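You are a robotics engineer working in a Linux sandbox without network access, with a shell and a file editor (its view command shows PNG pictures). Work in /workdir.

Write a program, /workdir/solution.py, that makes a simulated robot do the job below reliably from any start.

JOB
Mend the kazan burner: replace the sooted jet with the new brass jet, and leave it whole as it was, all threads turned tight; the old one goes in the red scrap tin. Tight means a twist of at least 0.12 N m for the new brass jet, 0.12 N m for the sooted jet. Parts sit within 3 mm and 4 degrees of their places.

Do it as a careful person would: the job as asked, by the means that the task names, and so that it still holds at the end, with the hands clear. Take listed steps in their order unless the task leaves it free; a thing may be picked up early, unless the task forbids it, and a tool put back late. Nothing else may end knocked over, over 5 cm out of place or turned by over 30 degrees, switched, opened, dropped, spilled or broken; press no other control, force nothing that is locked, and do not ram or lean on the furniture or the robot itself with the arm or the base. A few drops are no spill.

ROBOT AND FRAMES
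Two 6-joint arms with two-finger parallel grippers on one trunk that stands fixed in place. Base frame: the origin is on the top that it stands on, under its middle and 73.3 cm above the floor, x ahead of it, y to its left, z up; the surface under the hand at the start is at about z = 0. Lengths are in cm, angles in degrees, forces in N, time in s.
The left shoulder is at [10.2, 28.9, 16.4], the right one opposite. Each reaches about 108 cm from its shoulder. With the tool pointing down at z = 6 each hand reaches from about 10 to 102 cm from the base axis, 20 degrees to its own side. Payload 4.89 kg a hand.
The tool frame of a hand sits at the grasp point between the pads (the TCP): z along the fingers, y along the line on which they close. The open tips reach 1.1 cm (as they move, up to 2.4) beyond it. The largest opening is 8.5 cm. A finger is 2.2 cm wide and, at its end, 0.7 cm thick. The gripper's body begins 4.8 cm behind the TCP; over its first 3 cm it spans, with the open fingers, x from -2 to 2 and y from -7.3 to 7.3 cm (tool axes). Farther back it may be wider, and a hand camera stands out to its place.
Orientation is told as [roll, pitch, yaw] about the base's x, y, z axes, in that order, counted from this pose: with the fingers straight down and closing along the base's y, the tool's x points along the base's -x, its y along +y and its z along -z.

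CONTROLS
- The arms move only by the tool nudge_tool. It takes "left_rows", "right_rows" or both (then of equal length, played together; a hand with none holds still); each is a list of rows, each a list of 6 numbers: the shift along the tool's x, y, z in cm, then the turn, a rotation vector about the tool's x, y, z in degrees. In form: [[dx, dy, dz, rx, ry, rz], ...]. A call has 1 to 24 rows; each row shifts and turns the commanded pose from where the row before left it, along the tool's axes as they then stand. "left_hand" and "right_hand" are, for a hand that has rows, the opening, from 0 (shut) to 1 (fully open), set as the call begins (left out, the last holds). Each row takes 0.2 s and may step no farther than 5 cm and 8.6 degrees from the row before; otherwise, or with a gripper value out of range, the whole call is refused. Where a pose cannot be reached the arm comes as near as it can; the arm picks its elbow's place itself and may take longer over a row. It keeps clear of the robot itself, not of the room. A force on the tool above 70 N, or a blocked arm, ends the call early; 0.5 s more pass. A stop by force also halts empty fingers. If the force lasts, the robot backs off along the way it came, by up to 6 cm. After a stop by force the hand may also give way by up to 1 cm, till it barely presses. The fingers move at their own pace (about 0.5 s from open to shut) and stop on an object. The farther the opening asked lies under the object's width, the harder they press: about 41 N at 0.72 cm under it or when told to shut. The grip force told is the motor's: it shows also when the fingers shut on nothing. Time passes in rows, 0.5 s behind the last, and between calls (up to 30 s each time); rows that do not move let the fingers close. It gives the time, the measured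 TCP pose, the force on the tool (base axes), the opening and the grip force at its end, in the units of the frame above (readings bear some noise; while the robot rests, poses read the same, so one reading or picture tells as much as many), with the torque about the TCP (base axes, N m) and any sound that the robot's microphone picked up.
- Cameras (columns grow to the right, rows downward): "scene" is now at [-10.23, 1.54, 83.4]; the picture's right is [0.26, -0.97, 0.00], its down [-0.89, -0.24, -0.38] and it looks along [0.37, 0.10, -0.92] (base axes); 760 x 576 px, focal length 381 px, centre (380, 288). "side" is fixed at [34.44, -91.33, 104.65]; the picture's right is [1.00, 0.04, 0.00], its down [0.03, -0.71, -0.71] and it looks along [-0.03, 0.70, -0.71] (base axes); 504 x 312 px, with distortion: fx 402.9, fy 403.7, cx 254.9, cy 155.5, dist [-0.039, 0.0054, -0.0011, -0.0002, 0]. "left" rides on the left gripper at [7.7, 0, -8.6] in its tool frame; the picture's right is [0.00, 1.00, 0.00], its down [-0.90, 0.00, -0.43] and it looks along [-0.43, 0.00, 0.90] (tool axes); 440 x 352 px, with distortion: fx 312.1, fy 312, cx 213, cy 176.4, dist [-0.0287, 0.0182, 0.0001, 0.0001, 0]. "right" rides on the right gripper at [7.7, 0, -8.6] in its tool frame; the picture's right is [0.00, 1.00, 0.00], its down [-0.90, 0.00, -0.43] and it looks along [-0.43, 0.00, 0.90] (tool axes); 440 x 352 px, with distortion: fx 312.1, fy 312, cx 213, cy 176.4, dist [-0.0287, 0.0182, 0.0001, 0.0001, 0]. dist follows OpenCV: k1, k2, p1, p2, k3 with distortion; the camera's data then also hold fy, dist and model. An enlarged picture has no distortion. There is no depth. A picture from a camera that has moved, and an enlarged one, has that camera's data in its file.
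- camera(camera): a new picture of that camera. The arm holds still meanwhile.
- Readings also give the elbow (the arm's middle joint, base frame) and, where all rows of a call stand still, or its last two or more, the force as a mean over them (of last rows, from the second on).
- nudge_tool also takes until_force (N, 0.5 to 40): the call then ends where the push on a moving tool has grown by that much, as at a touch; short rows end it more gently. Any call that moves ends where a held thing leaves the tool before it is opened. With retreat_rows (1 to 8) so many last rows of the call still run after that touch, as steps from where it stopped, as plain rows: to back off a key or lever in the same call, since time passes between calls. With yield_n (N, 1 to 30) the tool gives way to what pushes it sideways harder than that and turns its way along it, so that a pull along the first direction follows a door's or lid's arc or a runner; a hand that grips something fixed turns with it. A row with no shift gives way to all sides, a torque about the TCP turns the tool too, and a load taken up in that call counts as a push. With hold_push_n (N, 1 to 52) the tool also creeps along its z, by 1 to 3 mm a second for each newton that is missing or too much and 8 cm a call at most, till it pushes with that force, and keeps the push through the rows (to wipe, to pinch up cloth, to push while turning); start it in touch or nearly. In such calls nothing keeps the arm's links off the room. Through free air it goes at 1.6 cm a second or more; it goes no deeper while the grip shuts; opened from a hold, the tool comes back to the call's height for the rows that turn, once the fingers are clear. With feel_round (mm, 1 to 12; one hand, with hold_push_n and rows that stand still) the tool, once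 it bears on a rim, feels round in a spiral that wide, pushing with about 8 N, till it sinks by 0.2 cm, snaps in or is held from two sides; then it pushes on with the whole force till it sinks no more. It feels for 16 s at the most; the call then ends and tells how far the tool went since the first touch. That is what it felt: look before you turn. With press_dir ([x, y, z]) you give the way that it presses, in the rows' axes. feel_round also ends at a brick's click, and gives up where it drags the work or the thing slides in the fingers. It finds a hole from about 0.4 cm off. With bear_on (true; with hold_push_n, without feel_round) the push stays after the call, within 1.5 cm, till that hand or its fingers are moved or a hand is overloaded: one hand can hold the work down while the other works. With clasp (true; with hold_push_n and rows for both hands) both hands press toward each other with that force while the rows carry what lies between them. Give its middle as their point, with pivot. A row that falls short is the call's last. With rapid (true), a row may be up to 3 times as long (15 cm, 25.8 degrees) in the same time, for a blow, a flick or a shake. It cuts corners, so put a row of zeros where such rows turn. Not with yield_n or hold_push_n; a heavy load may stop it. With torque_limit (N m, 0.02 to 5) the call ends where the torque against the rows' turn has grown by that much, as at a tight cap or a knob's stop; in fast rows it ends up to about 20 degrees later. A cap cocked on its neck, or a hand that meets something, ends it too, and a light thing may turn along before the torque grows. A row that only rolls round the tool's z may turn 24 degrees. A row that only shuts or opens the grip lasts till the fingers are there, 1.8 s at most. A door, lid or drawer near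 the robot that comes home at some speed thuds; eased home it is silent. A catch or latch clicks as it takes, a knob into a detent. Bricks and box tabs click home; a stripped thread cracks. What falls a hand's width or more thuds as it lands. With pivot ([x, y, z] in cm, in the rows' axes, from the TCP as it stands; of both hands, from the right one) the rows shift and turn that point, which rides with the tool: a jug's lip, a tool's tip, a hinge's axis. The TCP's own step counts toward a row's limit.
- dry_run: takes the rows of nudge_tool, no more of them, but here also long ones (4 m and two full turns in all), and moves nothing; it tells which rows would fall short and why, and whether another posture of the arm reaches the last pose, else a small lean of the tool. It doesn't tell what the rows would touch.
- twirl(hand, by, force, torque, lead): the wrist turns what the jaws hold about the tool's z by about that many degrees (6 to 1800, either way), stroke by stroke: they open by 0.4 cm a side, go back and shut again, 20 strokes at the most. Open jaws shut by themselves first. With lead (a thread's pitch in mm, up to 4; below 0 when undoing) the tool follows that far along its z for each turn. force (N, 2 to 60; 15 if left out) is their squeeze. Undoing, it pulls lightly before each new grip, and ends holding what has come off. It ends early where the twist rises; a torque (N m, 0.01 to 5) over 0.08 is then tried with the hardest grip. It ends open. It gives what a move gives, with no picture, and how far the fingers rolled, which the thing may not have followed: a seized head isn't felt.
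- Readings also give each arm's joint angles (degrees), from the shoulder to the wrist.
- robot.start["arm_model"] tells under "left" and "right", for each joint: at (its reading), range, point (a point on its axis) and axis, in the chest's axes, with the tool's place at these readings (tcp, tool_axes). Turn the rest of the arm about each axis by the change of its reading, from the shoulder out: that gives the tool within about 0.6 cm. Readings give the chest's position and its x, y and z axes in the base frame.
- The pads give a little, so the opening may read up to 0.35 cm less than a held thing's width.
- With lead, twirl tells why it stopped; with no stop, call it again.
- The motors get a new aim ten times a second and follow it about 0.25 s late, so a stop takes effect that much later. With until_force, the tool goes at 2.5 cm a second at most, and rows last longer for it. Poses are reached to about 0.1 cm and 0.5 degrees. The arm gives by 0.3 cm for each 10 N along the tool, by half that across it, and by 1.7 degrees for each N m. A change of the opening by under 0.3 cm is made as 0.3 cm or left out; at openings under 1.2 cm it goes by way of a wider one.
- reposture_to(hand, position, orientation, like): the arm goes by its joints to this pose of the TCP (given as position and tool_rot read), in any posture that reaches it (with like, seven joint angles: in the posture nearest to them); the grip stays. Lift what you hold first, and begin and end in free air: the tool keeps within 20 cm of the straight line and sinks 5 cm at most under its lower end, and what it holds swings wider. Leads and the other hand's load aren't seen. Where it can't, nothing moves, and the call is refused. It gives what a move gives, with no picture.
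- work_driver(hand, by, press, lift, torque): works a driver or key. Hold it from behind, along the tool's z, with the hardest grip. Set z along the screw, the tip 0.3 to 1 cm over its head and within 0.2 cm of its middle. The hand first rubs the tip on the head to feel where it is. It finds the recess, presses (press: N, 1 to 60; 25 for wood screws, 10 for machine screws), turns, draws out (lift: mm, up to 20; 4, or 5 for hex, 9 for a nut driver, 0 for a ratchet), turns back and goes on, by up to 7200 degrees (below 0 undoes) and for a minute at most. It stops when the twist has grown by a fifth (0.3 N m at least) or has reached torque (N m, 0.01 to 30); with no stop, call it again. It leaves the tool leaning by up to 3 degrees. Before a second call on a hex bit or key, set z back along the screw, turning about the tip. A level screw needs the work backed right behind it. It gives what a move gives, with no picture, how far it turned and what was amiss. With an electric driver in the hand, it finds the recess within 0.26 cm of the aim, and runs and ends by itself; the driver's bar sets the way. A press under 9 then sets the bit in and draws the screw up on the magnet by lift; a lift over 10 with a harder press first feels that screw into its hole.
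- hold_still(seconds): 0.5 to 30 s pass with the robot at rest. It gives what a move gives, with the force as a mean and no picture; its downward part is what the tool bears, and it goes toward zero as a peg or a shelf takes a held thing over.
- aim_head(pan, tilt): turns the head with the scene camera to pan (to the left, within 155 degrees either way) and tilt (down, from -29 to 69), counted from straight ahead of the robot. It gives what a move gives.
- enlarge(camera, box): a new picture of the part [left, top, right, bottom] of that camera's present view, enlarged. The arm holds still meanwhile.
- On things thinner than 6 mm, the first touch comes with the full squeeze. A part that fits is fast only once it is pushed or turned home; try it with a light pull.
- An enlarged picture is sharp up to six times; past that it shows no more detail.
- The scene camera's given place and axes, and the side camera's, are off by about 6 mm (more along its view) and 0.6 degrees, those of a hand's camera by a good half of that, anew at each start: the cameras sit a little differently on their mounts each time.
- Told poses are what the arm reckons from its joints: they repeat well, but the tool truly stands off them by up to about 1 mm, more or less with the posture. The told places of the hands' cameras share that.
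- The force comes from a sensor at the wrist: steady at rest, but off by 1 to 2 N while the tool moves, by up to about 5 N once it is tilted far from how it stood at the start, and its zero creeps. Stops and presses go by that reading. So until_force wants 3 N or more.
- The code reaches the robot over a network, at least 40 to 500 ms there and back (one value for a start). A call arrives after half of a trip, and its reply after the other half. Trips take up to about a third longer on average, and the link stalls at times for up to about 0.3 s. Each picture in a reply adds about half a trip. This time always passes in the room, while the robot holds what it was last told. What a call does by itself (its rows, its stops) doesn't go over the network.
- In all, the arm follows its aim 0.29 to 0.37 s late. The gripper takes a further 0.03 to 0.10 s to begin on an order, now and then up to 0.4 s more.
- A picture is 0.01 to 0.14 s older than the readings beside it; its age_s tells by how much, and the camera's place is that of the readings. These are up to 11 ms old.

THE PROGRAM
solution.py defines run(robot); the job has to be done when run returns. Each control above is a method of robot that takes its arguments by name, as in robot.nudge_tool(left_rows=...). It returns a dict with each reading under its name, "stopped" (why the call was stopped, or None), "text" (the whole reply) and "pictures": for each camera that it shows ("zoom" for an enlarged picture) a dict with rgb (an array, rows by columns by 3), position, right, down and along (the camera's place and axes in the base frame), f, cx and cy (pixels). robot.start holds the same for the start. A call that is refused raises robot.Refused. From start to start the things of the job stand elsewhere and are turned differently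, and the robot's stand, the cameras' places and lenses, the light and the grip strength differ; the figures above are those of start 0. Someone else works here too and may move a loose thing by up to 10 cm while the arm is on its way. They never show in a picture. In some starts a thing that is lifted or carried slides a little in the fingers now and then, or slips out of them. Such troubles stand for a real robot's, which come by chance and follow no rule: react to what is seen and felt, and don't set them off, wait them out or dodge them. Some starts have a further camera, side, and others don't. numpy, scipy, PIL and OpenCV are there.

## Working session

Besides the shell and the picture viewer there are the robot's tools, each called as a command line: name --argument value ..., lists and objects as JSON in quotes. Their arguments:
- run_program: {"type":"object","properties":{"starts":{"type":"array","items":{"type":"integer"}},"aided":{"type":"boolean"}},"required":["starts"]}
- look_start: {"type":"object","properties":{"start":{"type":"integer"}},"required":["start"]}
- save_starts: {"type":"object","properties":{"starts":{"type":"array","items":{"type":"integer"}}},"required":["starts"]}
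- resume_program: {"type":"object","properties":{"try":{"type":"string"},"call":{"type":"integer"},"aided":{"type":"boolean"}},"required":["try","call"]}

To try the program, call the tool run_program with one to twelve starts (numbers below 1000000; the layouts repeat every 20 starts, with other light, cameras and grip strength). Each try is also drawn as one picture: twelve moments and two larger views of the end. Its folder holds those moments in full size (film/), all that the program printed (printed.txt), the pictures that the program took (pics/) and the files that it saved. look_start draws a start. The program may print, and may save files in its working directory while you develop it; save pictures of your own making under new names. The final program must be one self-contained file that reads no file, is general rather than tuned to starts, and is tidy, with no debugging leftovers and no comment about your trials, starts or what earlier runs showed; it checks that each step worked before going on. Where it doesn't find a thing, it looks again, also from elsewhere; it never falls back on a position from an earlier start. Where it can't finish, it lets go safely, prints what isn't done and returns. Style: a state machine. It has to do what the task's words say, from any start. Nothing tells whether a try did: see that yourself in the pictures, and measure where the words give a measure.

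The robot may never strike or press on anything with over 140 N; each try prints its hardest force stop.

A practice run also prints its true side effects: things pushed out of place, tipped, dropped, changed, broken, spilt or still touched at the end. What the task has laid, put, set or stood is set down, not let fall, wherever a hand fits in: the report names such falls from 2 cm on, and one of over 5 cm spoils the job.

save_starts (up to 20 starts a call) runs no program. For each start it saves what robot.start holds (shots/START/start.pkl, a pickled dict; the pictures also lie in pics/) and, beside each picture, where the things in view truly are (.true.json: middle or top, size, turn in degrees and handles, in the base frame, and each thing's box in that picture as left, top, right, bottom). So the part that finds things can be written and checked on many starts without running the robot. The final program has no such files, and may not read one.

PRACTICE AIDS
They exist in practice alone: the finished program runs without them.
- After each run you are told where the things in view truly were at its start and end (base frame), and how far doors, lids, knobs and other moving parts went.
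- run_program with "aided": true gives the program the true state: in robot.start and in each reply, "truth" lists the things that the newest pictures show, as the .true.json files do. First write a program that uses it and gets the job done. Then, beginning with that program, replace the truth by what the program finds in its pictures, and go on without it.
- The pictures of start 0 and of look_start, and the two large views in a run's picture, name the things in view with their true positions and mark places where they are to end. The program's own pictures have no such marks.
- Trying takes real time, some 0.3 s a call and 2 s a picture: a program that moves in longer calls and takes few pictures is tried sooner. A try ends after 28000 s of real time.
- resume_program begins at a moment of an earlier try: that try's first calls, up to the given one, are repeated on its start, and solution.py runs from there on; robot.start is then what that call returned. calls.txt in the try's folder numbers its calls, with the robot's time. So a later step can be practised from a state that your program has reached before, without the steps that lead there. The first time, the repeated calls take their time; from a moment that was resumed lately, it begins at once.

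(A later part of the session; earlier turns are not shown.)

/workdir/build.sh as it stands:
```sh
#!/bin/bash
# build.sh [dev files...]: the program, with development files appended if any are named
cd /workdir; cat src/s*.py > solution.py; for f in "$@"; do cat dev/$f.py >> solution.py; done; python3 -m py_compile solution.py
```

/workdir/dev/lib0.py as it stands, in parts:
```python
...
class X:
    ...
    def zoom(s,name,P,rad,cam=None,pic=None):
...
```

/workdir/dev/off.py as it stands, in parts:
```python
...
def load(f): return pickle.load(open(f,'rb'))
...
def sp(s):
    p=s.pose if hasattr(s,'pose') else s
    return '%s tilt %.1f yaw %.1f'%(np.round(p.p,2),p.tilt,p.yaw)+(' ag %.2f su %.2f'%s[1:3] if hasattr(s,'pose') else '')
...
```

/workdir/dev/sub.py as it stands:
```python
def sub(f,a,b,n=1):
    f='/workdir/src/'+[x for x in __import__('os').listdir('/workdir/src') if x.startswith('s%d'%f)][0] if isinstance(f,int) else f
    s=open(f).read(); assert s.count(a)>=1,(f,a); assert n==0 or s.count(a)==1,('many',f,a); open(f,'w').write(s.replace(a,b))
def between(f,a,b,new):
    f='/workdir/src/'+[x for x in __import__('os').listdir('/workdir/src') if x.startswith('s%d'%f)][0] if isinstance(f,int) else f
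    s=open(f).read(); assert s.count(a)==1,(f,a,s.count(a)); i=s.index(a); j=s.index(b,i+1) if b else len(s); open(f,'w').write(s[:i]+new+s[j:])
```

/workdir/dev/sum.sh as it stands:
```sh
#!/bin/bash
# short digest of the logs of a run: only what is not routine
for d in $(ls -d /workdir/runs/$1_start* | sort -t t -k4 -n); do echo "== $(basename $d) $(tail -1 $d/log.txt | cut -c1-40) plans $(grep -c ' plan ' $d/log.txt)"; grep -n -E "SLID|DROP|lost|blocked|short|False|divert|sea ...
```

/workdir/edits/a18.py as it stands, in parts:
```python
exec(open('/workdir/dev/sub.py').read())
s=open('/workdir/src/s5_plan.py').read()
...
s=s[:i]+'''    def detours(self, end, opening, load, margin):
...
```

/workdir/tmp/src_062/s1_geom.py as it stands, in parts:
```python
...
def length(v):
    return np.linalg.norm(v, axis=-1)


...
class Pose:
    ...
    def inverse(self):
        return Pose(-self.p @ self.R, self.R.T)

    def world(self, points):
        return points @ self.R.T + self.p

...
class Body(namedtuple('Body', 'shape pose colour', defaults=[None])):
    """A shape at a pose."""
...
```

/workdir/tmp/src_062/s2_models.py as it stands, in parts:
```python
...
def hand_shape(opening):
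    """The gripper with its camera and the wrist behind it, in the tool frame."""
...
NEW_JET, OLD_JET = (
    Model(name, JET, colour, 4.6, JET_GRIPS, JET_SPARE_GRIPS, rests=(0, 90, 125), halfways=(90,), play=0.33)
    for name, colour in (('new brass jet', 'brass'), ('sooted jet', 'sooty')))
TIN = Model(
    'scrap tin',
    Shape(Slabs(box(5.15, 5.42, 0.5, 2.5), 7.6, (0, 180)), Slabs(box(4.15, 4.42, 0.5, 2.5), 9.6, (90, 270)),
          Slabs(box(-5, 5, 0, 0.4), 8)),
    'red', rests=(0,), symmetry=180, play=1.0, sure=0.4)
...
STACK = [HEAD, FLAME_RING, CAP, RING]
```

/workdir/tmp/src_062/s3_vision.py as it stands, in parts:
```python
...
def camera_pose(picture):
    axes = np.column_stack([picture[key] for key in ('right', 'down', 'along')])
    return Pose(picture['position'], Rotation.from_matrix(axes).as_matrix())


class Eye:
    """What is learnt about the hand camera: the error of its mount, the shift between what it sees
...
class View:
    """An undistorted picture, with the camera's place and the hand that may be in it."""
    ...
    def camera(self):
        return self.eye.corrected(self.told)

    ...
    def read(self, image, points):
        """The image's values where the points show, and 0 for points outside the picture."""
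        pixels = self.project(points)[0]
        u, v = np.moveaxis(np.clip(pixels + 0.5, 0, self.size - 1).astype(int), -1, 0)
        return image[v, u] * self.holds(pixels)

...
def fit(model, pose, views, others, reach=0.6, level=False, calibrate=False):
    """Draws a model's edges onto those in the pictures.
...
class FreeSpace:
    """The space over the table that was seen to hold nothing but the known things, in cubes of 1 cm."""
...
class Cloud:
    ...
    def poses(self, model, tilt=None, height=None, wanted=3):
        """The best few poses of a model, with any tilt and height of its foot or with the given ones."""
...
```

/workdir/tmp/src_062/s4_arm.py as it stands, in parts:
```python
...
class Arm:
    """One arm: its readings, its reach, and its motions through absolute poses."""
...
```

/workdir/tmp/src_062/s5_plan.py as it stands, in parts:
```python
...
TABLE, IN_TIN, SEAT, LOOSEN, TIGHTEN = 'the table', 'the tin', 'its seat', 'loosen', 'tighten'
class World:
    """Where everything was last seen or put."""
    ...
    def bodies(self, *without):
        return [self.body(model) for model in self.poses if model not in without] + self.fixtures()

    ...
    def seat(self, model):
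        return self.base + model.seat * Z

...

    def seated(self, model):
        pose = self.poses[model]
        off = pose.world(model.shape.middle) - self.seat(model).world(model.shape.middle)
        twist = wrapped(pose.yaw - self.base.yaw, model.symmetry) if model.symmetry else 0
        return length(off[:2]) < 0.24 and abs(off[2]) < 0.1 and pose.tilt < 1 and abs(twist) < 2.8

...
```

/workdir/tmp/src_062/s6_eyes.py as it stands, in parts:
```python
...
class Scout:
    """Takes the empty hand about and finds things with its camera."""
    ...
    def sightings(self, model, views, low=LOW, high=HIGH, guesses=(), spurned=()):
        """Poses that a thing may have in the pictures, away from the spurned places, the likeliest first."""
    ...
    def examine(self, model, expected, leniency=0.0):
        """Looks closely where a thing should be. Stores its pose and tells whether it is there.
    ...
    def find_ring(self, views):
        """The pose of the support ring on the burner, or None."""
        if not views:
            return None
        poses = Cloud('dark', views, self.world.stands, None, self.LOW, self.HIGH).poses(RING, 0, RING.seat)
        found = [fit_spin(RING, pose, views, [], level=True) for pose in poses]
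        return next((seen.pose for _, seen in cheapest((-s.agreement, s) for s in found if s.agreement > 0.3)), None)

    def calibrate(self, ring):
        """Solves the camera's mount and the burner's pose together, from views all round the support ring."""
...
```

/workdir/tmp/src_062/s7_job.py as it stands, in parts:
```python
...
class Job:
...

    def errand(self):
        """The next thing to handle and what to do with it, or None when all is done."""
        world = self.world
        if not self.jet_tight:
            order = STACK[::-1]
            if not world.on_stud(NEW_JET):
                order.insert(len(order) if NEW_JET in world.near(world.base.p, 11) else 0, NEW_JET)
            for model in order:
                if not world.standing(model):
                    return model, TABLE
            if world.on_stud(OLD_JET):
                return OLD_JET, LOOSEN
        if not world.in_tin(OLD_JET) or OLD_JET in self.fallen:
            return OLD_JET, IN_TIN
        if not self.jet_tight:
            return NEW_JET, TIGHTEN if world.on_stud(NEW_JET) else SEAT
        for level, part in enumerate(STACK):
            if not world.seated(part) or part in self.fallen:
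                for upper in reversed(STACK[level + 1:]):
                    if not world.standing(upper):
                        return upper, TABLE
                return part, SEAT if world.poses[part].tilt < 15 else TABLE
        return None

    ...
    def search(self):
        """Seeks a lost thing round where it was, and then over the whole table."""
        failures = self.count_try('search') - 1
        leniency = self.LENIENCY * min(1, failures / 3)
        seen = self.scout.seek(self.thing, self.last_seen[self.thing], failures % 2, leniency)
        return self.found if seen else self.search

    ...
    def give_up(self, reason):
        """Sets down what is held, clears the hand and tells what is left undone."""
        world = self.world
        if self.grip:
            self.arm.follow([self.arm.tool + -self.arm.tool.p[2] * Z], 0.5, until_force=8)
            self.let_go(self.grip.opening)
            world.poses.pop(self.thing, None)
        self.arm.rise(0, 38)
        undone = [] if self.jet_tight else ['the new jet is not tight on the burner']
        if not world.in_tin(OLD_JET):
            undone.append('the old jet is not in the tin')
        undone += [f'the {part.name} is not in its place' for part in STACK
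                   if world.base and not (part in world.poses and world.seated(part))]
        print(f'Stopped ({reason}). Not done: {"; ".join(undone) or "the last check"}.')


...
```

View /workdir/tmp/a.png

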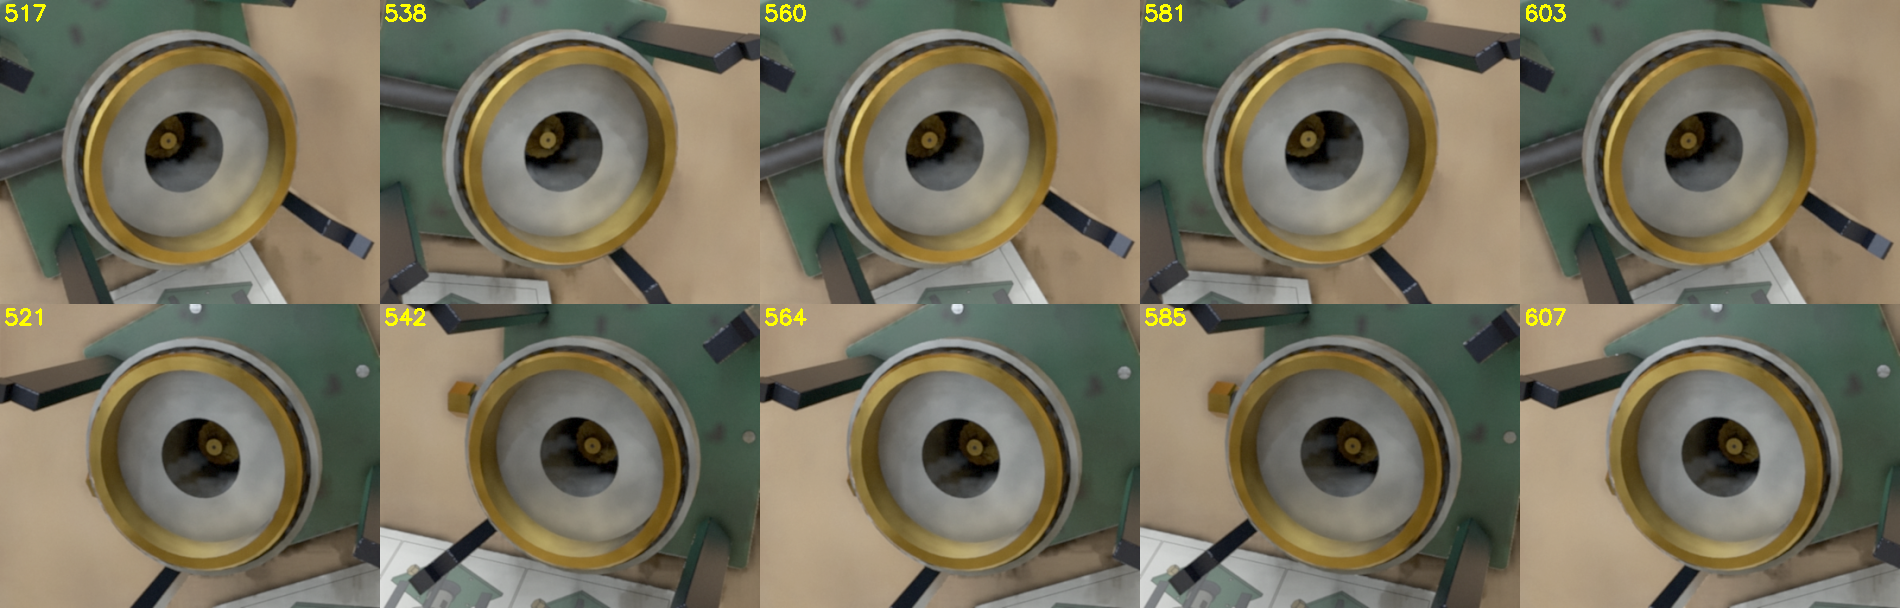

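```bash
cd /workdir; cat > dev/t15.py <<'EOF'
"""offline: replay of the looks at seated parts from the pictures of an unhooked run"""
exec(open('/workdir/dev/off.py').read())
import json
run=sys.argv[1]
def pic(n,kind='zoom'):
    d=json.load(open('/workdir/runs/%s/pics/%03d_%s.json'%(run,n,kind))); d['rgb']=cv2.imread('/workdir/runs/%s/pics/%03d_%s.png'%(run,n,kind))[...,::-1].copy(); return d
start=load('/workdir/shots/0/start.pkl')
class R: pass
R.start=start
arms=[Arm(R,s) for s in('left','right')]; w=World(arms); sc=Scout(arms[0],w); eye=sc.camera.eye
ns=sorted(int(f.split('/')[-1][:3]) for f in glob.glob('/workdir/runs/%s/pics/*zoom.json'%run))
def view(n,e=eye):
    p=pic(n); return View(p,e,Body(hand_shape(8.5),camera_pose(p)@sc.camera.mount.inverse()))
re=Eye(); vs=[view(n,re) for n in ns[:2]]+[view(n) for n in ns[2:5]]
ring=sc.find_ring(vs); q=list(ns[5:10])
sc.look=lambda p,r,d,sl,yaw=None:[view(q.pop(0)) for _ in sl]
print(sc.calibrate(ring),sp(w.base),eye.error.round(4))
w.poses[TIN]=sc.sightings(TIN,vs)[0].pose; w.free=FreeSpace(vs,w.bodies())
for m in (*STACK,OLD_JET): w.poses.pop(m)
for a in sys.argv[2:]:
    name,n1,n2=a.split(','); m=globals()[name]; q[:]=[int(n1),int(n2)]*3
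    free=fit(m,w.seat(m),[view(int(n1)),view(int(n2))],w.bodies(m),.7)
    ok=sc.examine(m,w.seat(m),.13); p=w.poses[m]
    print(name,n1,ok,sp(p),'off',(p.p-w.seat(m).p).round(3),'r %.3f'%length((p.p-w.base.p)[:2]),w.seated(m),'| free',sp(free))
EOF
python3 dev/t15.py 063_start215 HEAD,439,443 FLAME_RING,517,521 FLAME_RING,538,542 FLAME_RING,560,564 FLAME_RING,581,585 FLAME_RING,603,607 CAP,636,640 RING,669,673 CAP,677,681; grep -h -E "seen.*(flame ring|flame cap|burner head) True \((3[12]|3[67])\.[0-9]+ (9|10|14|15)\." runs/05[57]*/log.txt | wc -l
```

```text
True [32.18 10.01 -0.  ] tilt 0.0 yaw -90.5 [-0.0583 -0.0758  0.0251  0.0039  0.0025 -0.0004]
HEAD 439 True [32.05 10.11  3.  ] tilt 0.0 yaw -90.5 off [-0.126  0.096  0.   ] r 0.158 True | free [32.25 10.12  2.93] tilt 1.5 yaw -90.5 ag 0.86 su 0.74
FLAME_RING 517 True [32.01 10.21 10.  ] tilt 0.0 yaw -90.5 off [-0.169  0.196 -0.   ] r 0.259 False | free [32.05 10.18  9.79] tilt 0.8 yaw -90.5 ag 0.82 su 0.68
FLAME_RING 538 True [31.96 10.14 10.  ] tilt 0.0 yaw -90.5 off [-0.218  0.125 -0.   ] r 0.251 False | free [32.   10.14  9.81] tilt 0.4 yaw -90.5 ag 0.77 su 0.64
FLAME_RING 560 True [32.03 10.25 10.  ] tilt 0.0 yaw -90.5 off [-0.147  0.236 -0.   ] r 0.278 False | free [32.06 10.19  9.76] tilt 0.8 yaw -90.5 ag 0.80 su 0.66
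FLAME_RING 581 True [31.94 10.16 10.  ] tilt 0.0 yaw -90.5 off [-0.235  0.146 -0.   ] r 0.276 False | free [31.97 10.16  9.85] tilt 0.4 yaw -90.5 ag 0.80 su 0.66
FLAME_RING 603 True [32.04 10.21 10.  ] tilt 0.0 yaw -90.5 off [-0.131  0.198 -0.   ] r 0.238 True | free [32.08 10.17  9.78] tilt 0.9 yaw -90.5 ag 0.83 su 0.69
CAP 636 True [32.07 10.06 11.1 ] tilt 0.0 yaw -90.5 off [-0.104  0.041  0.   ] r 0.112 True | free [32.1  10.04 10.96] tilt 1.8 yaw -90.5 ag 0.84 su 0.82
RING 669 True [32.19 10.02 11.8 ] tilt 0.0 yaw -90.7 off [0.011 0.008 0.   ] r 0.014 True | free [32.21  9.99 11.59] tilt 0.8 yaw -90.7 ag 0.73 su 0.65
CAP 677 True [32.09 10.04 11.1 ] tilt 0.0 yaw -90.5 off [-0.084  0.031  0.   ] r 0.089 True | free [32.12 10.04 10.98] tilt 1.3 yaw -90.5 ag 0.86 su 0.84
169
```

```bash
cd /workdir; cat > dev/t16.py <<'EOF'
"""offline: measured against true offsets of seated parts in hooked runs"""
import glob,re,pickle,numpy as np
seat={'burner head':3.0,'flame ring':10.0,'flame cap':11.1,'support ring':11.8}
TN={'support ring': 'kazan support ring', 'flame ring': 'brass flame ring'}
rows=[]
for d in sorted(glob.glob('/workdir/runs/0[456]*')):
    run=d.split('/')[-1]
    if run[:3]<'047': continue
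    try: L=open(d+'/log.txt').read().split('\n')
    except: continue
    after=False; base0=None
    for l in L:
        if ' tighten ' in l[:20]: after=True
        m=re.search(r'seen v(\d+)-(\d+) (.*?) True',l)
        if not m or m[3] not in seat: continue
        try: v=pickle.load(open(d+'/v%03d.pkl'%int(m[2]),'rb')); nx=pickle.load(open(d+'/v%03d.pkl'%(int(m[2])+1),'rb'))
        except: continue
        t=next((t for t in v['truth'] or [] if t['name']==TN.get(m[3],m[3])),None)
        e=re.search(r'err \((.*?)\)',l)
        if not t or not e or not after: continue
        c=np.array(t['centre']); err=np.array(e[1].split(),float); b=v['base'][0]; tb=np.round(b)
        if np.linalg.norm((c-tb)[:2])>0.8 or t['tilt']>1 or c[2]<6: continue
        rows.append((run,m[3],np.linalg.norm((c+err-b)[:2]),np.linalg.norm((c-tb)[:2]),np.linalg.norm(err[:2]),np.linalg.norm((b-tb)[:2]),np.linalg.norm(v['shift'])))
for name in seat:
    a=np.array([r[2:] for r in rows if r[1]==name]); print(name,len(a))
    for k,n in enumerate(('measured','true','sight error','base error','shift')): print('   %-12s'%n,np.percentile(a[:,k],[50,90,97,100]).round(3))
for r in rows:
    if r[2]>0.2 or r[3]>0.2: print(r[:2],np.round(r[2:],2))
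EOF
python3 dev/t16.py; python3 -c "
import pickle;print(pickle.load(open('/workdir/runs/061_start205/v060.pkl','rb'))['truth'][:2])"
```

```text
burner head 86
   measured     [0.064 0.104 0.115 0.122]
   true         [0.1   0.1   0.1   0.141]
   sight error  [0.064 0.105 0.154 0.17 ]
   base error   [0.036 0.073 0.087 0.108]
   shift        [0.13  0.159 0.182 0.222]
flame ring 67
   measured     [0.072 0.132 0.19  0.306]
   true         [0.1   0.141 0.141 0.141]
   sight error  [0.058 0.101 0.136 0.28 ]
   base error   [0.036 0.074 0.085 0.108]
   shift        [0.13  0.159 0.178 0.222]
flame cap 135
   measured     [0.124 0.179 0.243 0.294]
   true         [0.1   0.2   0.224 0.316]
   sight error  [0.063 0.117 0.139 0.152]
   base error   [0.036 0.073 0.085 0.108]
   shift        [0.13  0.159 0.18  0.222]
support ring 66
   measured     [0.074 0.112 0.14  0.16 ]
   true         [0.1   0.141 0.141 0.141]
   sight error  [0.06  0.092 0.115 0.134]
   base error   [0.036 0.073 0.085 0.108]
   shift        [0.129 0.159 0.18  0.222]
('047_start12', 'flame cap') [0.24 0.2  0.05 0.03 0.12]
('047_start12', 'flame cap') [0.22 0.22 0.05 0.03 0.12]
('047_start12', 'flame cap') [0.22 0.22 0.05 0.03 0.12]
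('047_start16', 'flame ring') [0.31 0.   0.28 0.03 0.15]
('047_start16', 'flame cap') [0.14 0.2  0.03 0.03 0.15]
('047_start16', 'flame cap') [0.15 0.2  0.02 0.03 0.15]
('049_start16', 'flame cap') [0.26 0.3  0.05 0.03 0.16]
('049_start16', 'flame cap') [0.25 0.3  0.08 0.03 0.16]
('049_start16', 'flame cap') [0.18 0.22 0.02 0.03 0.16]
('049_start16', 'flame cap') [0.29 0.32 0.04 0.03 0.16]
('049_start16', 'flame cap') [0.28 0.32 0.05 0.03 0.16]
('055_start122', 'flame cap') [0.16 0.22 0.12 0.05 0.12]
('055_start122', 'flame cap') [0.17 0.22 0.09 0.05 0.12]
('057_start129', 'flame cap') [0.19 0.22 0.04 0.02 0.13]
('057_start129', 'flame cap') [0.19 0.22 0.04 0.02 0.13]
('057_start133', 'flame cap') [0.13 0.22 0.12 0.04 0.18]
('057_start133', 'flame cap') [0.15 0.22 0.11 0.04 0.18]
[{'name': 'burner head', 'centre': [37.0, 15.0, 6.9], 'size': [11.2, 11.2, 7.8], 'yaw': -90.0, 'tilt': 0, 'foot_top_z': [3.0, 10.8]}, {'name': 'brass flame ring', 'centre': [37.0, 15.0, 10.9], 'size': [10.0, 10.0, 1.8], 'yaw': -168.0, 'tilt': 0, 'foot_top_z': [10.0, 11.8]}]
```

```bash
cd /workdir; cat > edits/a19.py <<'EOF'
exec(open('/workdir/dev/sub.py').read())
sub(5,'''    def seated(self, model):
        pose = self.poses[model]
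''','''    def seated(self, model, slack):
        pose = self.poses[model]
''')
sub(5,"return length(off[:2]) < 0.24 and abs","return length(off[:2]) < 0.24 + slack and abs")
sub(7,'''    def errand(self):
''','''    def in_place(self, part):
        """Whether a part sits on its seat. Once it was set there often, more of its offset is put down to the eye."""
        slack = 0.03 * np.clip(self.tries[part, SEAT] - 2, 0, 4)
        return part in self.world.poses and self.world.seated(part, slack)

    def errand(self):
''')
sub(7,"if not world.seated(part) or part in self.fallen:","if not self.in_place(part) or part in self.fallen:")
sub(7,'''        undone += [f'the {part.name} is not in its place' for part in STACK
                   if world.base and not (part in world.poses and world.seated(part))]
''','''        undone += [f'the {part.name} is not in its place' for part in STACK if world.base and not self.in_place(part)]
''')
EOF
python3 edits/a19.py; grep -n "seated(" src/*.py; awk 'length>120' src/*.py; ./build.sh hook
```

```text
src/s5_plan.py:61:    def seated(self, model, slack):
src/s7_job.py:60:        return part in self.world.poses and self.world.seated(part, slack)
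```

run_program --starts '[300,301,302,303,304,305,306,307,308,309,310,311]' --aided true

```text
start 300: the program ran to its end; ended at 657 s after 455 calls; force stops 0; side effects: gorelka jet on the floor; picture: runs/064_start300/film.png
truly, at the start (base frame, cm): burner head middle [37.0, 15.0, 6.9], turned -90.0 degrees; brass flame ring middle [37.0, 15.0, 10.9], turned -90.0 degrees; flame cap middle [37.0, 15.0, 11.8], turned -90.0 degrees; kazan support ring middle [37.0, 15.0, 13.5], turned -90.0 degrees; new brass jet middle [20.9, -0.3, 1.2], turned 26.0 degrees; gorelka scrap top [28.2, -11.5, 0.4], turned 38.0 degrees; leaflet middle [52.6, -19.4, 13.3], turned -106.0 degrees; red scrap tin middle [28.2, -11.5, 1.3], turned 38.0 degrees
truly, at the end (base frame, cm): burner head middle [37.0, 15.0, 6.9], turned -90.0 degrees; brass flame ring middle [37.0, 15.0, 10.9], turned -90.0 degrees; flame cap middle [37.0, 15.0, 11.8], turned -90.0 degrees; kazan support ring middle [37.0, 15.0, 13.5], turned -90.0 degrees; new brass jet middle [47.1, 41.9, -71.8], turned 146.0 degrees; gorelka scrap top [28.2, -11.5, 0.4], turned 38.0 degrees
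Stopped (new brass jet: no success with "search"). Not done: the new jet is not tight on the burner; the old jet is not in the tin.

start 301: the program ran to its end; ended at 1233 s after 516 calls; force stops 0; side effects: none; picture: runs/064_start301/film.png
truly, at the start (base frame, cm): burner head middle [37.0, 15.0, 6.9], turned -90.0 degrees; brass flame ring middle [37.0, 15.0, 10.9], turned -90.0 degrees; flame cap middle [37.0, 15.0, 11.8], turned -90.0 degrees; kazan support ring middle [37.0, 15.0, 13.5], turned -90.0 degrees; new brass jet middle [25.0, 0.0, 1.2], turned -105.0 degrees; gorelka scrap top [29.0, -15.0, 0.4], turned -90.0 degrees; leaflet middle [60.0, -19.1, 13.3], turned -84.0 degrees; red scrap tin middle [29.0, -15.0, 1.3], turned -90.0 degrees
truly, at the end (base frame, cm): burner head middle [37.0, 15.0, 6.9], turned -89.0 degrees; brass flame ring middle [37.0, 15.1, 10.9], turned -91.0 degrees; flame cap middle [37.0, 15.3, 11.8], turned -90.0 degrees; kazan support ring middle [36.9, 15.0, 13.5], turned -89.0 degrees; new brass jet middle [37.0, 15.0, 6.1], turned 120.0 degrees; sooted jet middle [29.0, -14.9, 1.9], turned -98.0 degrees; gorelka scrap top [29.0, -15.0, 0.4], turned -90.0 degrees; red scrap tin middle [29.0, -15.0, 1.3], turned -90.0 degrees; leaflet middle [60.0, -19.1, 13.3], turned -84.0 degrees
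The burner is whole again with the new jet tight, and the old jet is in the tin.

start 302: the program ran to its end; ended at 1510 s after 667 calls; force stops 0; side effects: none; picture: runs/064_start302/film.png
truly, at the start (base frame, cm): burner head middle [37.0, 15.0, 6.9], turned -90.0 degrees; brass flame ring middle [37.0, 15.0, 10.9], turned -90.0 degrees; flame cap middle [37.0, 15.0, 11.8], turned -90.0 degrees; kazan support ring middle [37.0, 15.0, 13.5], turned -90.0 degrees; new brass jet middle [27.5, -3.8, 1.2], turned 153.0 degrees; leaflet middle [65.1, 1.1, 13.3], turned -93.0 degrees; red scrap tin middle [29.0, -15.0, 1.3], turned -90.0 degrees
truly, at the end (base frame, cm): burner head middle [36.9, 15.0, 6.9], turned -91.0 degrees; brass flame ring middle [36.9, 15.0, 10.9], turned -87.0 degrees; flame cap middle [37.0, 15.0, 11.8], turned -93.0 degrees; kazan support ring middle [36.9, 14.9, 13.5], turned -90.0 degrees; sooted jet middle [29.0, -15.0, 1.9], turned -79.0 degrees; gorelka scrap top [29.0, -15.0, 0.4], turned -90.0 degrees; red scrap tin middle [29.0, -15.0, 1.3], turned -90.0 degrees
The burner is whole again with the new jet tight, and the old jet is in the tin.

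start 303: the program ran to its end; ended at 1053 s after 500 calls; force stops 0; side effects: none; picture: runs/064_start303/film.png
truly, at the start (base frame, cm): burner head middle [37.0, 5.0, 6.9], turned -90.0 degrees; brass flame ring middle [37.0, 5.0, 10.9], turned -90.0 degrees; flame cap middle [37.0, 5.0, 11.8], turned -90.0 degrees; kazan support ring middle [37.0, 5.0, 13.5], turned -90.0 degrees; new brass jet middle [24.5, -27.3, 1.2], turned -119.0 degrees; gorelka scrap top [20.4, -3.8, 0.4], turned 74.0 degrees; leaflet middle [62.7, -10.7, 13.3], turned -99.0 degrees
truly, at the end (base frame, cm): burner head middle [37.0, 5.0, 6.9], turned -89.0 degrees; brass flame ring middle [37.1, 5.0, 10.9], turned -89.0 degrees; flame cap middle [37.0, 4.9, 11.8], turned -90.0 degrees; kazan support ring middle [37.0, 5.0, 13.5], turned -90.0 degrees; new brass jet middle [37.0, 5.0, 6.1], turned -165.0 degrees; sooted jet middle [20.3, -3.9, 1.9], turned -91.0 degrees; gorelka scrap top [20.4, -3.8, 0.4], turned 74.0 degrees; red scrap tin middle [20.4, -3.8, 1.3], turned 74.0 degrees
The burner is whole again with the new jet tight, and the old jet is in the tin.

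start 304: the program ran to its end; ended at 1223 s after 491 calls; force stops 0; side effects: none; picture: runs/064_start304/film.png
truly, at the start (base frame, cm): burner head middle [37.0, 5.0, 6.9], turned -90.0 degrees; brass flame ring middle [37.0, 5.0, 10.9], turned -90.0 degrees; flame cap middle [37.0, 5.0, 11.8], turned -90.0 degrees; kazan support ring middle [37.0, 5.0, 13.5], turned -90.0 degrees; new brass jet middle [39.5, -9.8, 1.2], turned 104.0 degrees; gorelka scrap top [20.4, -7.9, 0.4], turned -86.0 degrees; leaflet middle [63.5, -15.4, 13.3], turned -97.0 degrees
truly, at the end (base frame, cm): burner head middle [37.0, 4.9, 6.9], turned -89.0 degrees; brass flame ring middle [37.0, 4.9, 10.9], turned -90.0 degrees; flame cap middle [37.1, 5.0, 11.8], turned -90.0 degrees; kazan support ring middle [37.0, 5.0, 13.5], turned -90.0 degrees; new brass jet middle [37.0, 5.0, 6.1], turned -108.0 degrees; sooted jet middle [20.5, -8.1, 1.9], turned -60.0 degrees; gorelka scrap top [20.4, -7.9, 0.4], turned -86.0 degrees; red scrap tin middle [20.4, -7.9, 1.3], turned -86.0 degrees
The burner is whole again with the new jet tight, and the old jet is in the tin.

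start 305: the program ran to its end; ended at 1047 s after 481 calls; force stops 0; side effects: none; picture: runs/064_start305/film.png
truly, at the start (base frame, cm): burner head middle [37.0, 15.0, 6.9], turned -90.0 degrees; brass flame ring middle [37.0, 15.0, 10.9], turned -90.0 degrees; flame cap middle [37.0, 15.0, 11.8], turned -90.0 degrees; kazan support ring middle [37.0, 15.0, 13.5], turned -90.0 degrees; new brass jet middle [13.4, 4.7, 1.2], turned 82.0 degrees; gorelka scrap top [30.4, -10.1, 0.4], turned 175.0 degrees; leaflet middle [64.3, -15.6, 13.3], turned -85.0 degrees; red scrap tin middle [30.4, -10.1, 1.3], turned 175.0 degrees
truly, at the end (base frame, cm): burner head middle [37.0, 15.0, 6.9], turned -88.0 degrees; brass flame ring middle [37.1, 15.0, 10.9], turned -91.0 degrees; flame cap middle [37.1, 15.1, 11.8], turned -91.0 degrees; kazan support ring middle [37.0, 14.9, 13.5], turned -90.0 degrees; sooted jet middle [30.4, -10.1, 1.9], turned -26.0 degrees; gorelka scrap top [30.4, -10.1, 0.4], turned 175.0 degrees; red scrap tin middle [30.4, -10.1, 1.3], turned 175.0 degrees; leaflet middle [64.3, -15.6, 13.3], turned -85.0 degrees
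The burner is whole again with the new jet tight, and the old jet is in the tin.

start 306: the program ran to its end; ended at 1335 s after 538 calls; force stops 0; side effects: none; picture: runs/064_start306/film.png
truly, at the start (base frame, cm): burner head middle [32.0, 10.0, 6.9], turned -90.0 degrees; brass flame ring middle [32.0, 10.0, 10.9], turned -90.0 degrees; flame cap middle [32.0, 10.0, 11.8], turned -90.0 degrees; kazan support ring middle [32.0, 10.0, 13.5], turned -90.0 degrees; new brass jet middle [30.3, -8.5, 1.2], turned 135.0 degrees; gorelka scrap top [16.0, -14.0, 0.4], turned -15.0 degrees; leaflet middle [59.1, -21.8, 13.3], turned -88.0 degrees
truly, at the end (base frame, cm): burner head middle [32.0, 10.1, 6.9], turned -89.0 degrees; brass flame ring middle [32.0, 10.1, 10.9], turned -89.0 degrees; flame cap middle [32.0, 10.2, 11.8], turned -90.0 degrees; kazan support ring middle [31.9, 9.9, 13.5], turned -90.0 degrees; new brass jet middle [32.0, 10.0, 6.1], turned -74.0 degrees; sooted jet middle [16.0, -13.9, 1.9], turned 151.0 degrees; gorelka scrap top [16.0, -14.0, 0.4], turned -15.0 degrees; red scrap tin middle [16.0, -14.0, 1.3], turned -15.0 degrees
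The burner is whole again with the new jet tight, and the old jet is in the tin.

start 307: the program ran to its end; ended at 1125 s after 509 calls; force stops 0; side effects: none; picture: runs/064_start307/film.png
truly, at the start (base frame, cm): burner head middle [32.0, 10.0, 6.9], turned -90.0 degrees; brass flame ring middle [32.0, 10.0, 10.9], turned -90.0 degrees; flame cap middle [32.0, 10.0, 11.8], turned -90.0 degrees; kazan support ring middle [32.0, 10.0, 13.5], turned -90.0 degrees; new brass jet middle [33.5, -21.9, 1.2], turned -52.0 degrees; gorelka scrap top [30.7, -10.4, 0.4], turned -97.0 degrees; leaflet middle [48.8, -22.5, 13.3], turned -87.0 degrees; red scrap tin middle [30.7, -10.4, 1.3], turned -97.0 degrees
truly, at the end (base frame, cm): burner head middle [32.0, 10.0, 6.9], turned -89.0 degrees; brass flame ring middle [32.1, 10.0, 10.9], turned -88.0 degrees; flame cap middle [32.0, 10.0, 11.8], turned -89.0 degrees; kazan support ring middle [32.1, 9.9, 13.5], turned -90.0 degrees; new brass jet middle [32.0, 10.0, 6.1], turned 168.0 degrees; sooted jet middle [30.7, -10.6, 1.9], turned -62.0 degrees; gorelka scrap top [30.7, -10.4, 0.4], turned -97.0 degrees; red scrap tin middle [30.7, -10.4, 1.3], turned -97.0 degrees; leaflet middle [48.8, -22.5, 13.3], turned -87.0 degrees
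The burner is whole again with the new jet tight, and the old jet is in the tin.

start 308: the program ran to its end; ended at 1040 s after 482 calls; force stops 0; side effects: none; picture: runs/064_start308/film.png
truly, at the start (base frame, cm): burner head middle [37.0, 15.0, 6.9], turned -90.0 degrees; brass flame ring middle [37.0, 15.0, 10.9], turned -90.0 degrees; flame cap middle [37.0, 15.0, 11.8], turned -90.0 degrees; kazan support ring middle [37.0, 15.0, 13.5], turned -90.0 degrees; new brass jet middle [23.5, 10.2, 1.2], turned -19.0 degrees; gorelka scrap top [29.0, -15.0, 0.4], turned -90.0 degrees; leaflet middle [65.4, -3.5, 13.3], turned -90.0 degrees; red scrap tin middle [29.0, -15.0, 1.3], turned -90.0 degrees
truly, at the end (base frame, cm): burner head middle [37.0, 15.0, 6.9], turned -88.0 degrees; brass flame ring middle [37.1, 15.0, 10.9], turned -91.0 degrees; flame cap middle [37.0, 14.9, 11.8], turned -90.0 degrees; kazan support ring middle [37.0, 14.9, 13.5], turned -90.0 degrees; sooted jet middle [28.9, -15.1, 1.9], turned 99.0 degrees; gorelka scrap top [29.0, -15.0, 0.4], turned -90.0 degrees; red scrap tin middle [29.0, -15.0, 1.3], turned -90.0 degrees
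The burner is whole again with the new jet tight, and the old jet is in the tin.

start 309: the program ran to its end; ended at 1110 s after 512 calls; force stops 0; side effects: none; picture: runs/064_start309/film.png
truly, at the start (base frame, cm): burner head middle [32.0, 10.0, 6.9], turned -90.0 degrees; brass flame ring middle [32.0, 10.0, 10.9], turned -90.0 degrees; flame cap middle [32.0, 10.0, 11.8], turned -90.0 degrees; kazan support ring middle [32.0, 10.0, 13.5], turned -90.0 degrees; new brass jet middle [9.5, -3.7, 1.2], turned 35.0 degrees; sooted jet middle [32.0, 10.0, 6.1], turned -90.0 degrees; gorelka scrap top [22.2, -9.8, 0.4], turned 55.0 degrees; leaflet middle [56.6, -15.7, 13.3], turned -86.0 degrees; red scrap tin middle [22.2, -9.8, 1.3], turned 55.0 degrees
truly, at the end (base frame, cm): burner head middle [32.0, 10.0, 6.9], turned -91.0 degrees; brass flame ring middle [32.0, 10.0, 10.9], turned -88.0 degrees; flame cap middle [32.0, 10.1, 11.8], turned -90.0 degrees; kazan support ring middle [32.0, 9.9, 13.5], turned -90.0 degrees; new brass jet middle [32.0, 10.0, 6.1], turned 24.0 degrees; sooted jet middle [22.3, -9.8, 1.9], turned 90.0 degrees; gorelka scrap top [22.2, -9.8, 0.4], turned 55.0 degrees; red scrap tin middle [22.2, -9.8, 1.3], turned 55.0 degrees; leaflet middle [56.6, -15.7, 13.3], turned -86.0 degrees
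The burner is whole again with the new jet tight, and the old jet is in the tin.

start 310: the program ran to its end; ended at 1221 s after 600 calls; force stops 0; side effects: none; picture: runs/064_start310/film.png
truly, at the start (base frame, cm): burner head middle [32.0, 10.0, 6.9], turned -90.0 degrees; brass flame ring middle [32.0, 10.0, 10.9], turned -90.0 degrees; flame cap middle [32.0, 10.0, 11.8], turned -90.0 degrees; kazan support ring middle [32.0, 10.0, 13.5], turned -90.0 degrees; new brass jet middle [25.1, -1.7, 1.2], turned 84.0 degrees; gorelka scrap top [28.4, -13.1, 0.4], turned -7.0 degrees; leaflet middle [57.0, -22.3, 13.3], turned -86.0 degrees; red scrap tin middle [28.4, -13.1, 1.3], turned -7.0 degrees
truly, at the end (base frame, cm): burner head middle [32.0, 10.0, 6.9], turned -91.0 degrees; brass flame ring middle [32.0, 10.0, 10.9], turned -92.0 degrees; flame cap middle [32.0, 9.9, 11.8], turned -90.0 degrees; kazan support ring middle [32.1, 10.0, 13.5], turned 0.0 degrees; new brass jet middle [32.0, 10.0, 6.1], turned -164.0 degrees; sooted jet middle [28.4, -13.0, 1.9], turned 163.0 degrees; gorelka scrap top [28.4, -13.1, 0.4], turned -7.0 degrees; red scrap tin middle [28.4, -13.1, 1.3], turned -7.0 degrees; leaflet middle [57.0, -22.3, 13.3], turned -86.0 degrees
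The burner is whole again with the new jet tight, and the old jet is in the tin.

start 311: the program ran to its end; ended at 1191 s after 477 calls; force stops 0; side effects: none; picture: runs/064_start311/film.png
truly, at the start (base frame, cm): burner head middle [32.0, 10.0, 6.9], turned -90.0 degrees; brass flame ring middle [32.0, 10.0, 10.9], turned -90.0 degrees; flame cap middle [32.0, 10.0, 11.8], turned -90.0 degrees; kazan support ring middle [32.0, 10.0, 13.5], turned -90.0 degrees; new brass jet middle [13.0, 5.3, 1.2], turned 107.0 degrees; gorelka scrap top [13.7, -10.9, 0.4], turned 93.0 degrees; leaflet middle [54.5, -13.0, 13.3], turned -90.0 degrees
truly, at the end (base frame, cm): burner head middle [32.0, 10.1, 6.9], turned -92.0 degrees; brass flame ring middle [32.0, 10.0, 10.9], turned -93.0 degrees; flame cap middle [32.1, 10.0, 11.8], turned -92.0 degrees; kazan support ring middle [32.0, 10.0, 13.5], turned -90.0 degrees; new brass jet middle [32.0, 10.0, 6.1], turned -166.0 degrees; sooted jet middle [13.8, -10.9, 1.9], turned 101.0 degrees; gorelka scrap top [13.7, -10.9, 0.4], turned 93.0 degrees; red scrap tin middle [13.7, -10.9, 1.3], turned 93.0 degrees
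The burner is whole again with the new jet tight, and the old jet is in the tin.
```

```bash
cd /workdir; dev/sum.sh 064 130 8; echo; head -22 runs/064_start300/log.txt | sed 's/  */ /g' | cut -c1-170; echo; tail -32 runs/064_start301/log.txt | sed 's/  */ /g' | cut -c1-150; grep base runs/064_start301/log.txt; grep twirl runs/064_start301/log.txt | cut -c1-170
```

```text
== 064_start300 give_up GiveUp('new brass jet: no succes plans 3
11: seen v15-16 new brass jet False None err true t90 y87.0 
14: 198 search new brass jet the table cpu12.0 
24: stop lost (35.80 63.36 4.99) l32.2 s38 w 0.0 F [ 0.3 -0.2 -0.7] Tz -0.01 
28: 303 search new brass jet the table cpu0.9 
29: 343 search new brass jet the table cpu4.9 
30: 364 search new brass jet the table cpu0.8 
31: 404 search new brass jet the table cpu5.8 
32: 427 search new brass jet the table cpu0.7 
== 064_start301  1233 finish                     its sea plans 15
== 064_start302  1510 finish                     its sea plans 17
62: stop lost (34.01 4.98 10.76) l0.4 s-12 w 0.0 F [0.8 0.9 0.5] Tz 0.03 
67: 666 search new brass jet its seat cpu11.7 
88: stop lost (36.85 14.89 10.34) l0.2 s-14 w 0.0 F [0.5 0.1 0.9] Tz 0.04 
93: 863 search new brass jet its seat cpu7.3 
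103: stop lost (30.75 -1.34 7.23) l0.4 s-8 w 0.0 F [0.4 0.3 0.2] Tz 0.01 
108: 963 search new brass jet its seat cpu8.0 
== 064_start303  1054 finish                     its sea plans 13
== 064_start304  1223 finish                     its sea plans 13
9: unreachable (31.26 -25.28 2.67) l45.0 s-120 left hand would fall short: row 8 (row 8: the arm would meet the robot's body; shor
72: short (36.78 5.04 8.37) l0.4 s-12 want (37.00 4.97 9.70) l0.9 s-12 [ 34.3 9.1 0. 122. 131.1 90.4 22.3]
73: 710 divert new brass jet the table cpu0.0 
75: stop lost (36.70 4.66 11.31) l0.4 s-12 w 0.0 F [ 0.8 0.8 -1. ] Tz -0.02 
80: 751 search new brass jet the table cpu7.7 
== 064_start305  1047 finish                     its sea plans 12
== 064_start306  1335 finish                     its sea plans 14
67: stop lost (32.67 -6.74 5.07) l0.3 s-16 w 0.0 F [-0.3 0.1 -0.4] Tz -0.01 
72: 744 search new brass jet its seat cpu11.8 
== 064_start307  1125 finish                     its sea plans 13
== 064_start308  1040 finish                     its sea plans 12
== 064_start309  1110 finish                     its sea plans 13
9: unreachable (12.74 10.72 2.67) l45.0 s-60 left hand would fall short: row 2, 3, 4, 5, 6 (row 2: the arm would meet the robot's 
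10: unreachable (10.53 12.00 2.67) l45.0 s-180 left hand would fall short: row 2, 3, 4, 5, 6, 7, 8, 9, 10 (row 2: the arm would me
== 064_start310  1221 finish                     its sea plans 16
18: stop lost (54.56 35.88 5.18) l24.8 s68 w 0.0 F [ 1.3 -0.3 -0.5] Tz -0.02 
23: 240 search new brass jet the table cpu12.8 
79: short (31.94 10.03 8.40) l1.2 s-5 want (32.07 10.02 9.67) l0.9 s-5 [ 31.4 -0.2 0. 132.1 131.3 89.1 26.1]
80: 703 divert new brass jet the table cpu0.0 
82: stop lost (32.53 10.35 11.33) l0.8 s-5 w 0.0 F [-0.3 0. -1. ] Tz 0.01 
87: 735 search new brass jet the table cpu7.6 
134: stop lost (57.90 41.05 5.77) l0.4 s0 w 0.0 F [-1.1 -3.5 5.1] Tz 0.03 
139: 1139 search support ring its seat cpu5.5 
== 064_start311  1191 finish                     its sea plans 12
9: unreachable (28.53 -24.00 2.67) l45.0 s-0 left hand would fall short: row 2, 3 (row 2: the arm would meet the robot's body; sho

 1 make_room cpu0.2 
 base (37.03 14.97 -0.00) t0.0 y-90 eye (0.16 -0.03 -0.09) (-0.14 0.24 -0.00)
 76 survey cpu4.9 
 93 map_table scrap tin cpu10.4 
 seen v11-12 scrap tin True (28.16 -11.51 0.00) t0.0 y-143 ag 0.54 su 0.57 err (-0.04 -0.01 -0.05) true t0 y38.0 
 104 locate scrap tin cpu1.1 
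 seen v13-14 new brass jet True (19.48 -0.97 1.15) t89.5 y26 ag 0.93 su 0.81 err (-0.07 -0.02 -0.01) true t90 y26.0 rival t1 su 0.60
 114 locate new brass jet cpu4.8 
 114 plan new brass jet the table cpu12.3 lean 90 pick (20.34 -0.44 2.82) l3.5 s26 place (21.25 3.30 1.19) t90.0 y-15 
 159 grasp new brass jet the table cpu0.3 w 3.99 z 6.29
 seen v15-16 new brass jet False None err true t90 y87.0 
 167 locate new brass jet the table cpu0.4 
 seen v20-21 new brass jet True (14.10 5.51 1.12) t90.2 y-3 ag 0.86 su 0.73 err (0.08 0.03 -0.01) true t90 y87.0 rival t3 su 0.55
 198 search new brass jet the table cpu12.0 
 198 plan new brass jet the table cpu6.5 lean 90 pick (15.08 5.45 2.82) l0.1 s-3 place (34.50 62.00 1.19) t90.0 y0 
 226 grasp new brass jet the table cpu0.1 w 2.34 z 2.85
 248 carry new brass jet the table cpu6.1 w 2.34 z 4.86
 stop touched (35.47 62.03 2.83) l0.4 s-0 w 2.31 F [ 0.2 -0.1 0.8] Tz 0.0 
 254 set_down new brass jet the table cpu0.0 
 seen v22-23 new brass jet True (34.49 62.42 1.28) t91.9 y0 ag 0.90 su 0.62 err (0.10 -0.07 -0.01) true t90 y90.0 rival t20 su 0.55
 264 locate new brass jet the table cpu5.7 
 264 plan new brass jet the table cpu0.5 lean 45 pick (37.17 62.44 2.66) l45.0 s0 place (34.00 66.00 0.00) t0.0 y90 

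 seen v55-56 flame cap True (37.10 15.32 11.10) t0.9 y-90 ag 0.92 su 0.91 err (0.00 0.12 -0.05) true t0 y-90.0 rival t86 su 0.12
 1036 locate flame cap its seat cpu2.1 
 1036 plan flame cap its seat cpu1.0 lean 0 pick (37.97 18.58 13.54) l0.0 s-15 place (36.99 15.08 11.10) t0.0 y-90 
 1051 grasp flame cap its seat cpu0.0 w 3.73 z 13.53
 1055 carry flame cap its seat cpu0.1 w 3.73 z 16.16
 stop touched (37.87 18.43 13.54) l0.2 s-15 w 3.73 F [ 0.6 0.7 -2.6] Tz 0.02 
 1062 set_down flame cap its seat cpu0.0 
 seen v57-58 flame cap True (37.05 15.38 11.09) t0.9 y-90 ag 0.91 su 0.90 err (0.05 0.09 -0.05) true t0 y-90.0 
 1072 locate flame cap its seat cpu2.0 
 1072 plan flame cap its seat cpu1.0 lean 0 pick (37.92 18.64 13.54) l0.0 s-15 place (36.99 15.08 11.10) t0.0 y-90 
 1086 grasp flame cap its seat cpu0.0 w 3.73 z 13.60
 1090 carry flame cap its seat cpu0.1 w 3.73 z 16.04
 stop touched (37.89 18.37 13.64) l0.2 s-15 w 3.73 F [ 0.9 0.8 -3.2] Tz 0.02 
 1098 set_down flame cap its seat cpu0.0 
 seen v59-60 flame cap True (37.09 15.35 11.08) t0.9 y-90 ag 0.92 su 0.91 err (0.08 0.05 -0.05) true t0 y-90.0 rival t85 su 0.15
 1108 locate flame cap its seat cpu2.3 
 seen v61-62 support ring True (63.90 58.02 -0.06) t0.2 y-90 ag 0.75 su 0.60 err (-0.00 0.10 -0.00) true t0 y-90.0 rival t175 su 0.29
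 1126 locate support ring its seat cpu3.1 
 1126 plan support ring its seat cpu0.3 lean 0 pick (63.93 51.65 3.16) l0.0 s0 place (36.99 15.08 11.80) t0.0 y-90 
 1146 grasp support ring its seat cpu0.2 w 5.40 z 3.19
 1168 carry support ring its seat cpu9.1 w 5.40 z 18.44
 stop touched (37.09 8.72 14.93) l0.3 s0 w 5.4 F [ 0.7 1.1 -6.2] Tz 0.04 
 1177 set_down support ring its seat cpu0.0 
 seen v63-64 support ring True (36.92 15.11 11.75) t0.2 y-89 ag 0.82 su 0.72 err (0.01 0.12 -0.00) true t0 y-89.0 rival t174 su 0.39
 1187 locate support ring its seat cpu3.5 
 seen v65-66 flame cap True (37.08 15.36 11.09) t0.8 y-90 ag 0.91 su 0.90 err (0.08 0.06 -0.05) true t0 y-90.0 rival t41 su 0.27
 1201 locate flame cap its seat cpu1.9 
 seen v67-68 scrap tin True (29.04 -14.92 0.00) t0.0 y90 ag 0.68 su 0.58 err (0.04 0.08 -0.05) true t0 y-90.0 
 1215 locate scrap tin its seat cpu0.9 
 seen v69-70 sooted jet True (29.03 -14.80 0.36) t0.6 y144 ag 0.88 su 0.75 err (0.04 0.12 -0.00) true t0 y-98.0 rival t28 su 0.40
 1226 locate sooted jet its seat cpu3.3 
 1233 finish its seat cpu0.0 
        base (37.06 14.80 0.00) t0.0 y-90 eye (0.12 -0.08 0.20) (0.10 0.11 -0.01)
        twirl {'by': -1800, 'lead': -1.25, 'force': 30, 'torque': 0.6} ->  -850.0 (36.99 15.08 7.67) l0.6 s130 3.6
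        twirl {'by': -1800, 'lead': -1.25, 'force': 30, 'torque': 0.3} -> it has come off its thread and is still held -360.0 (36.98 15.02 8.24) l0.7 s130 2.33
        twirl {'by': 500, 'lead': 1.25, 'force': 20, 'torque': 0.25} ->  500.0 (37.00 14.97 7.51) l1.1 s-20 3.52
        twirl {'by': 1500, 'lead': 1.25, 'force': 20, 'torque': 0.25} -> the twist at the wrist rose to the torque asked fo 531.0 (37.04 14.98 7.52) l0.7 s-3 3.52
```

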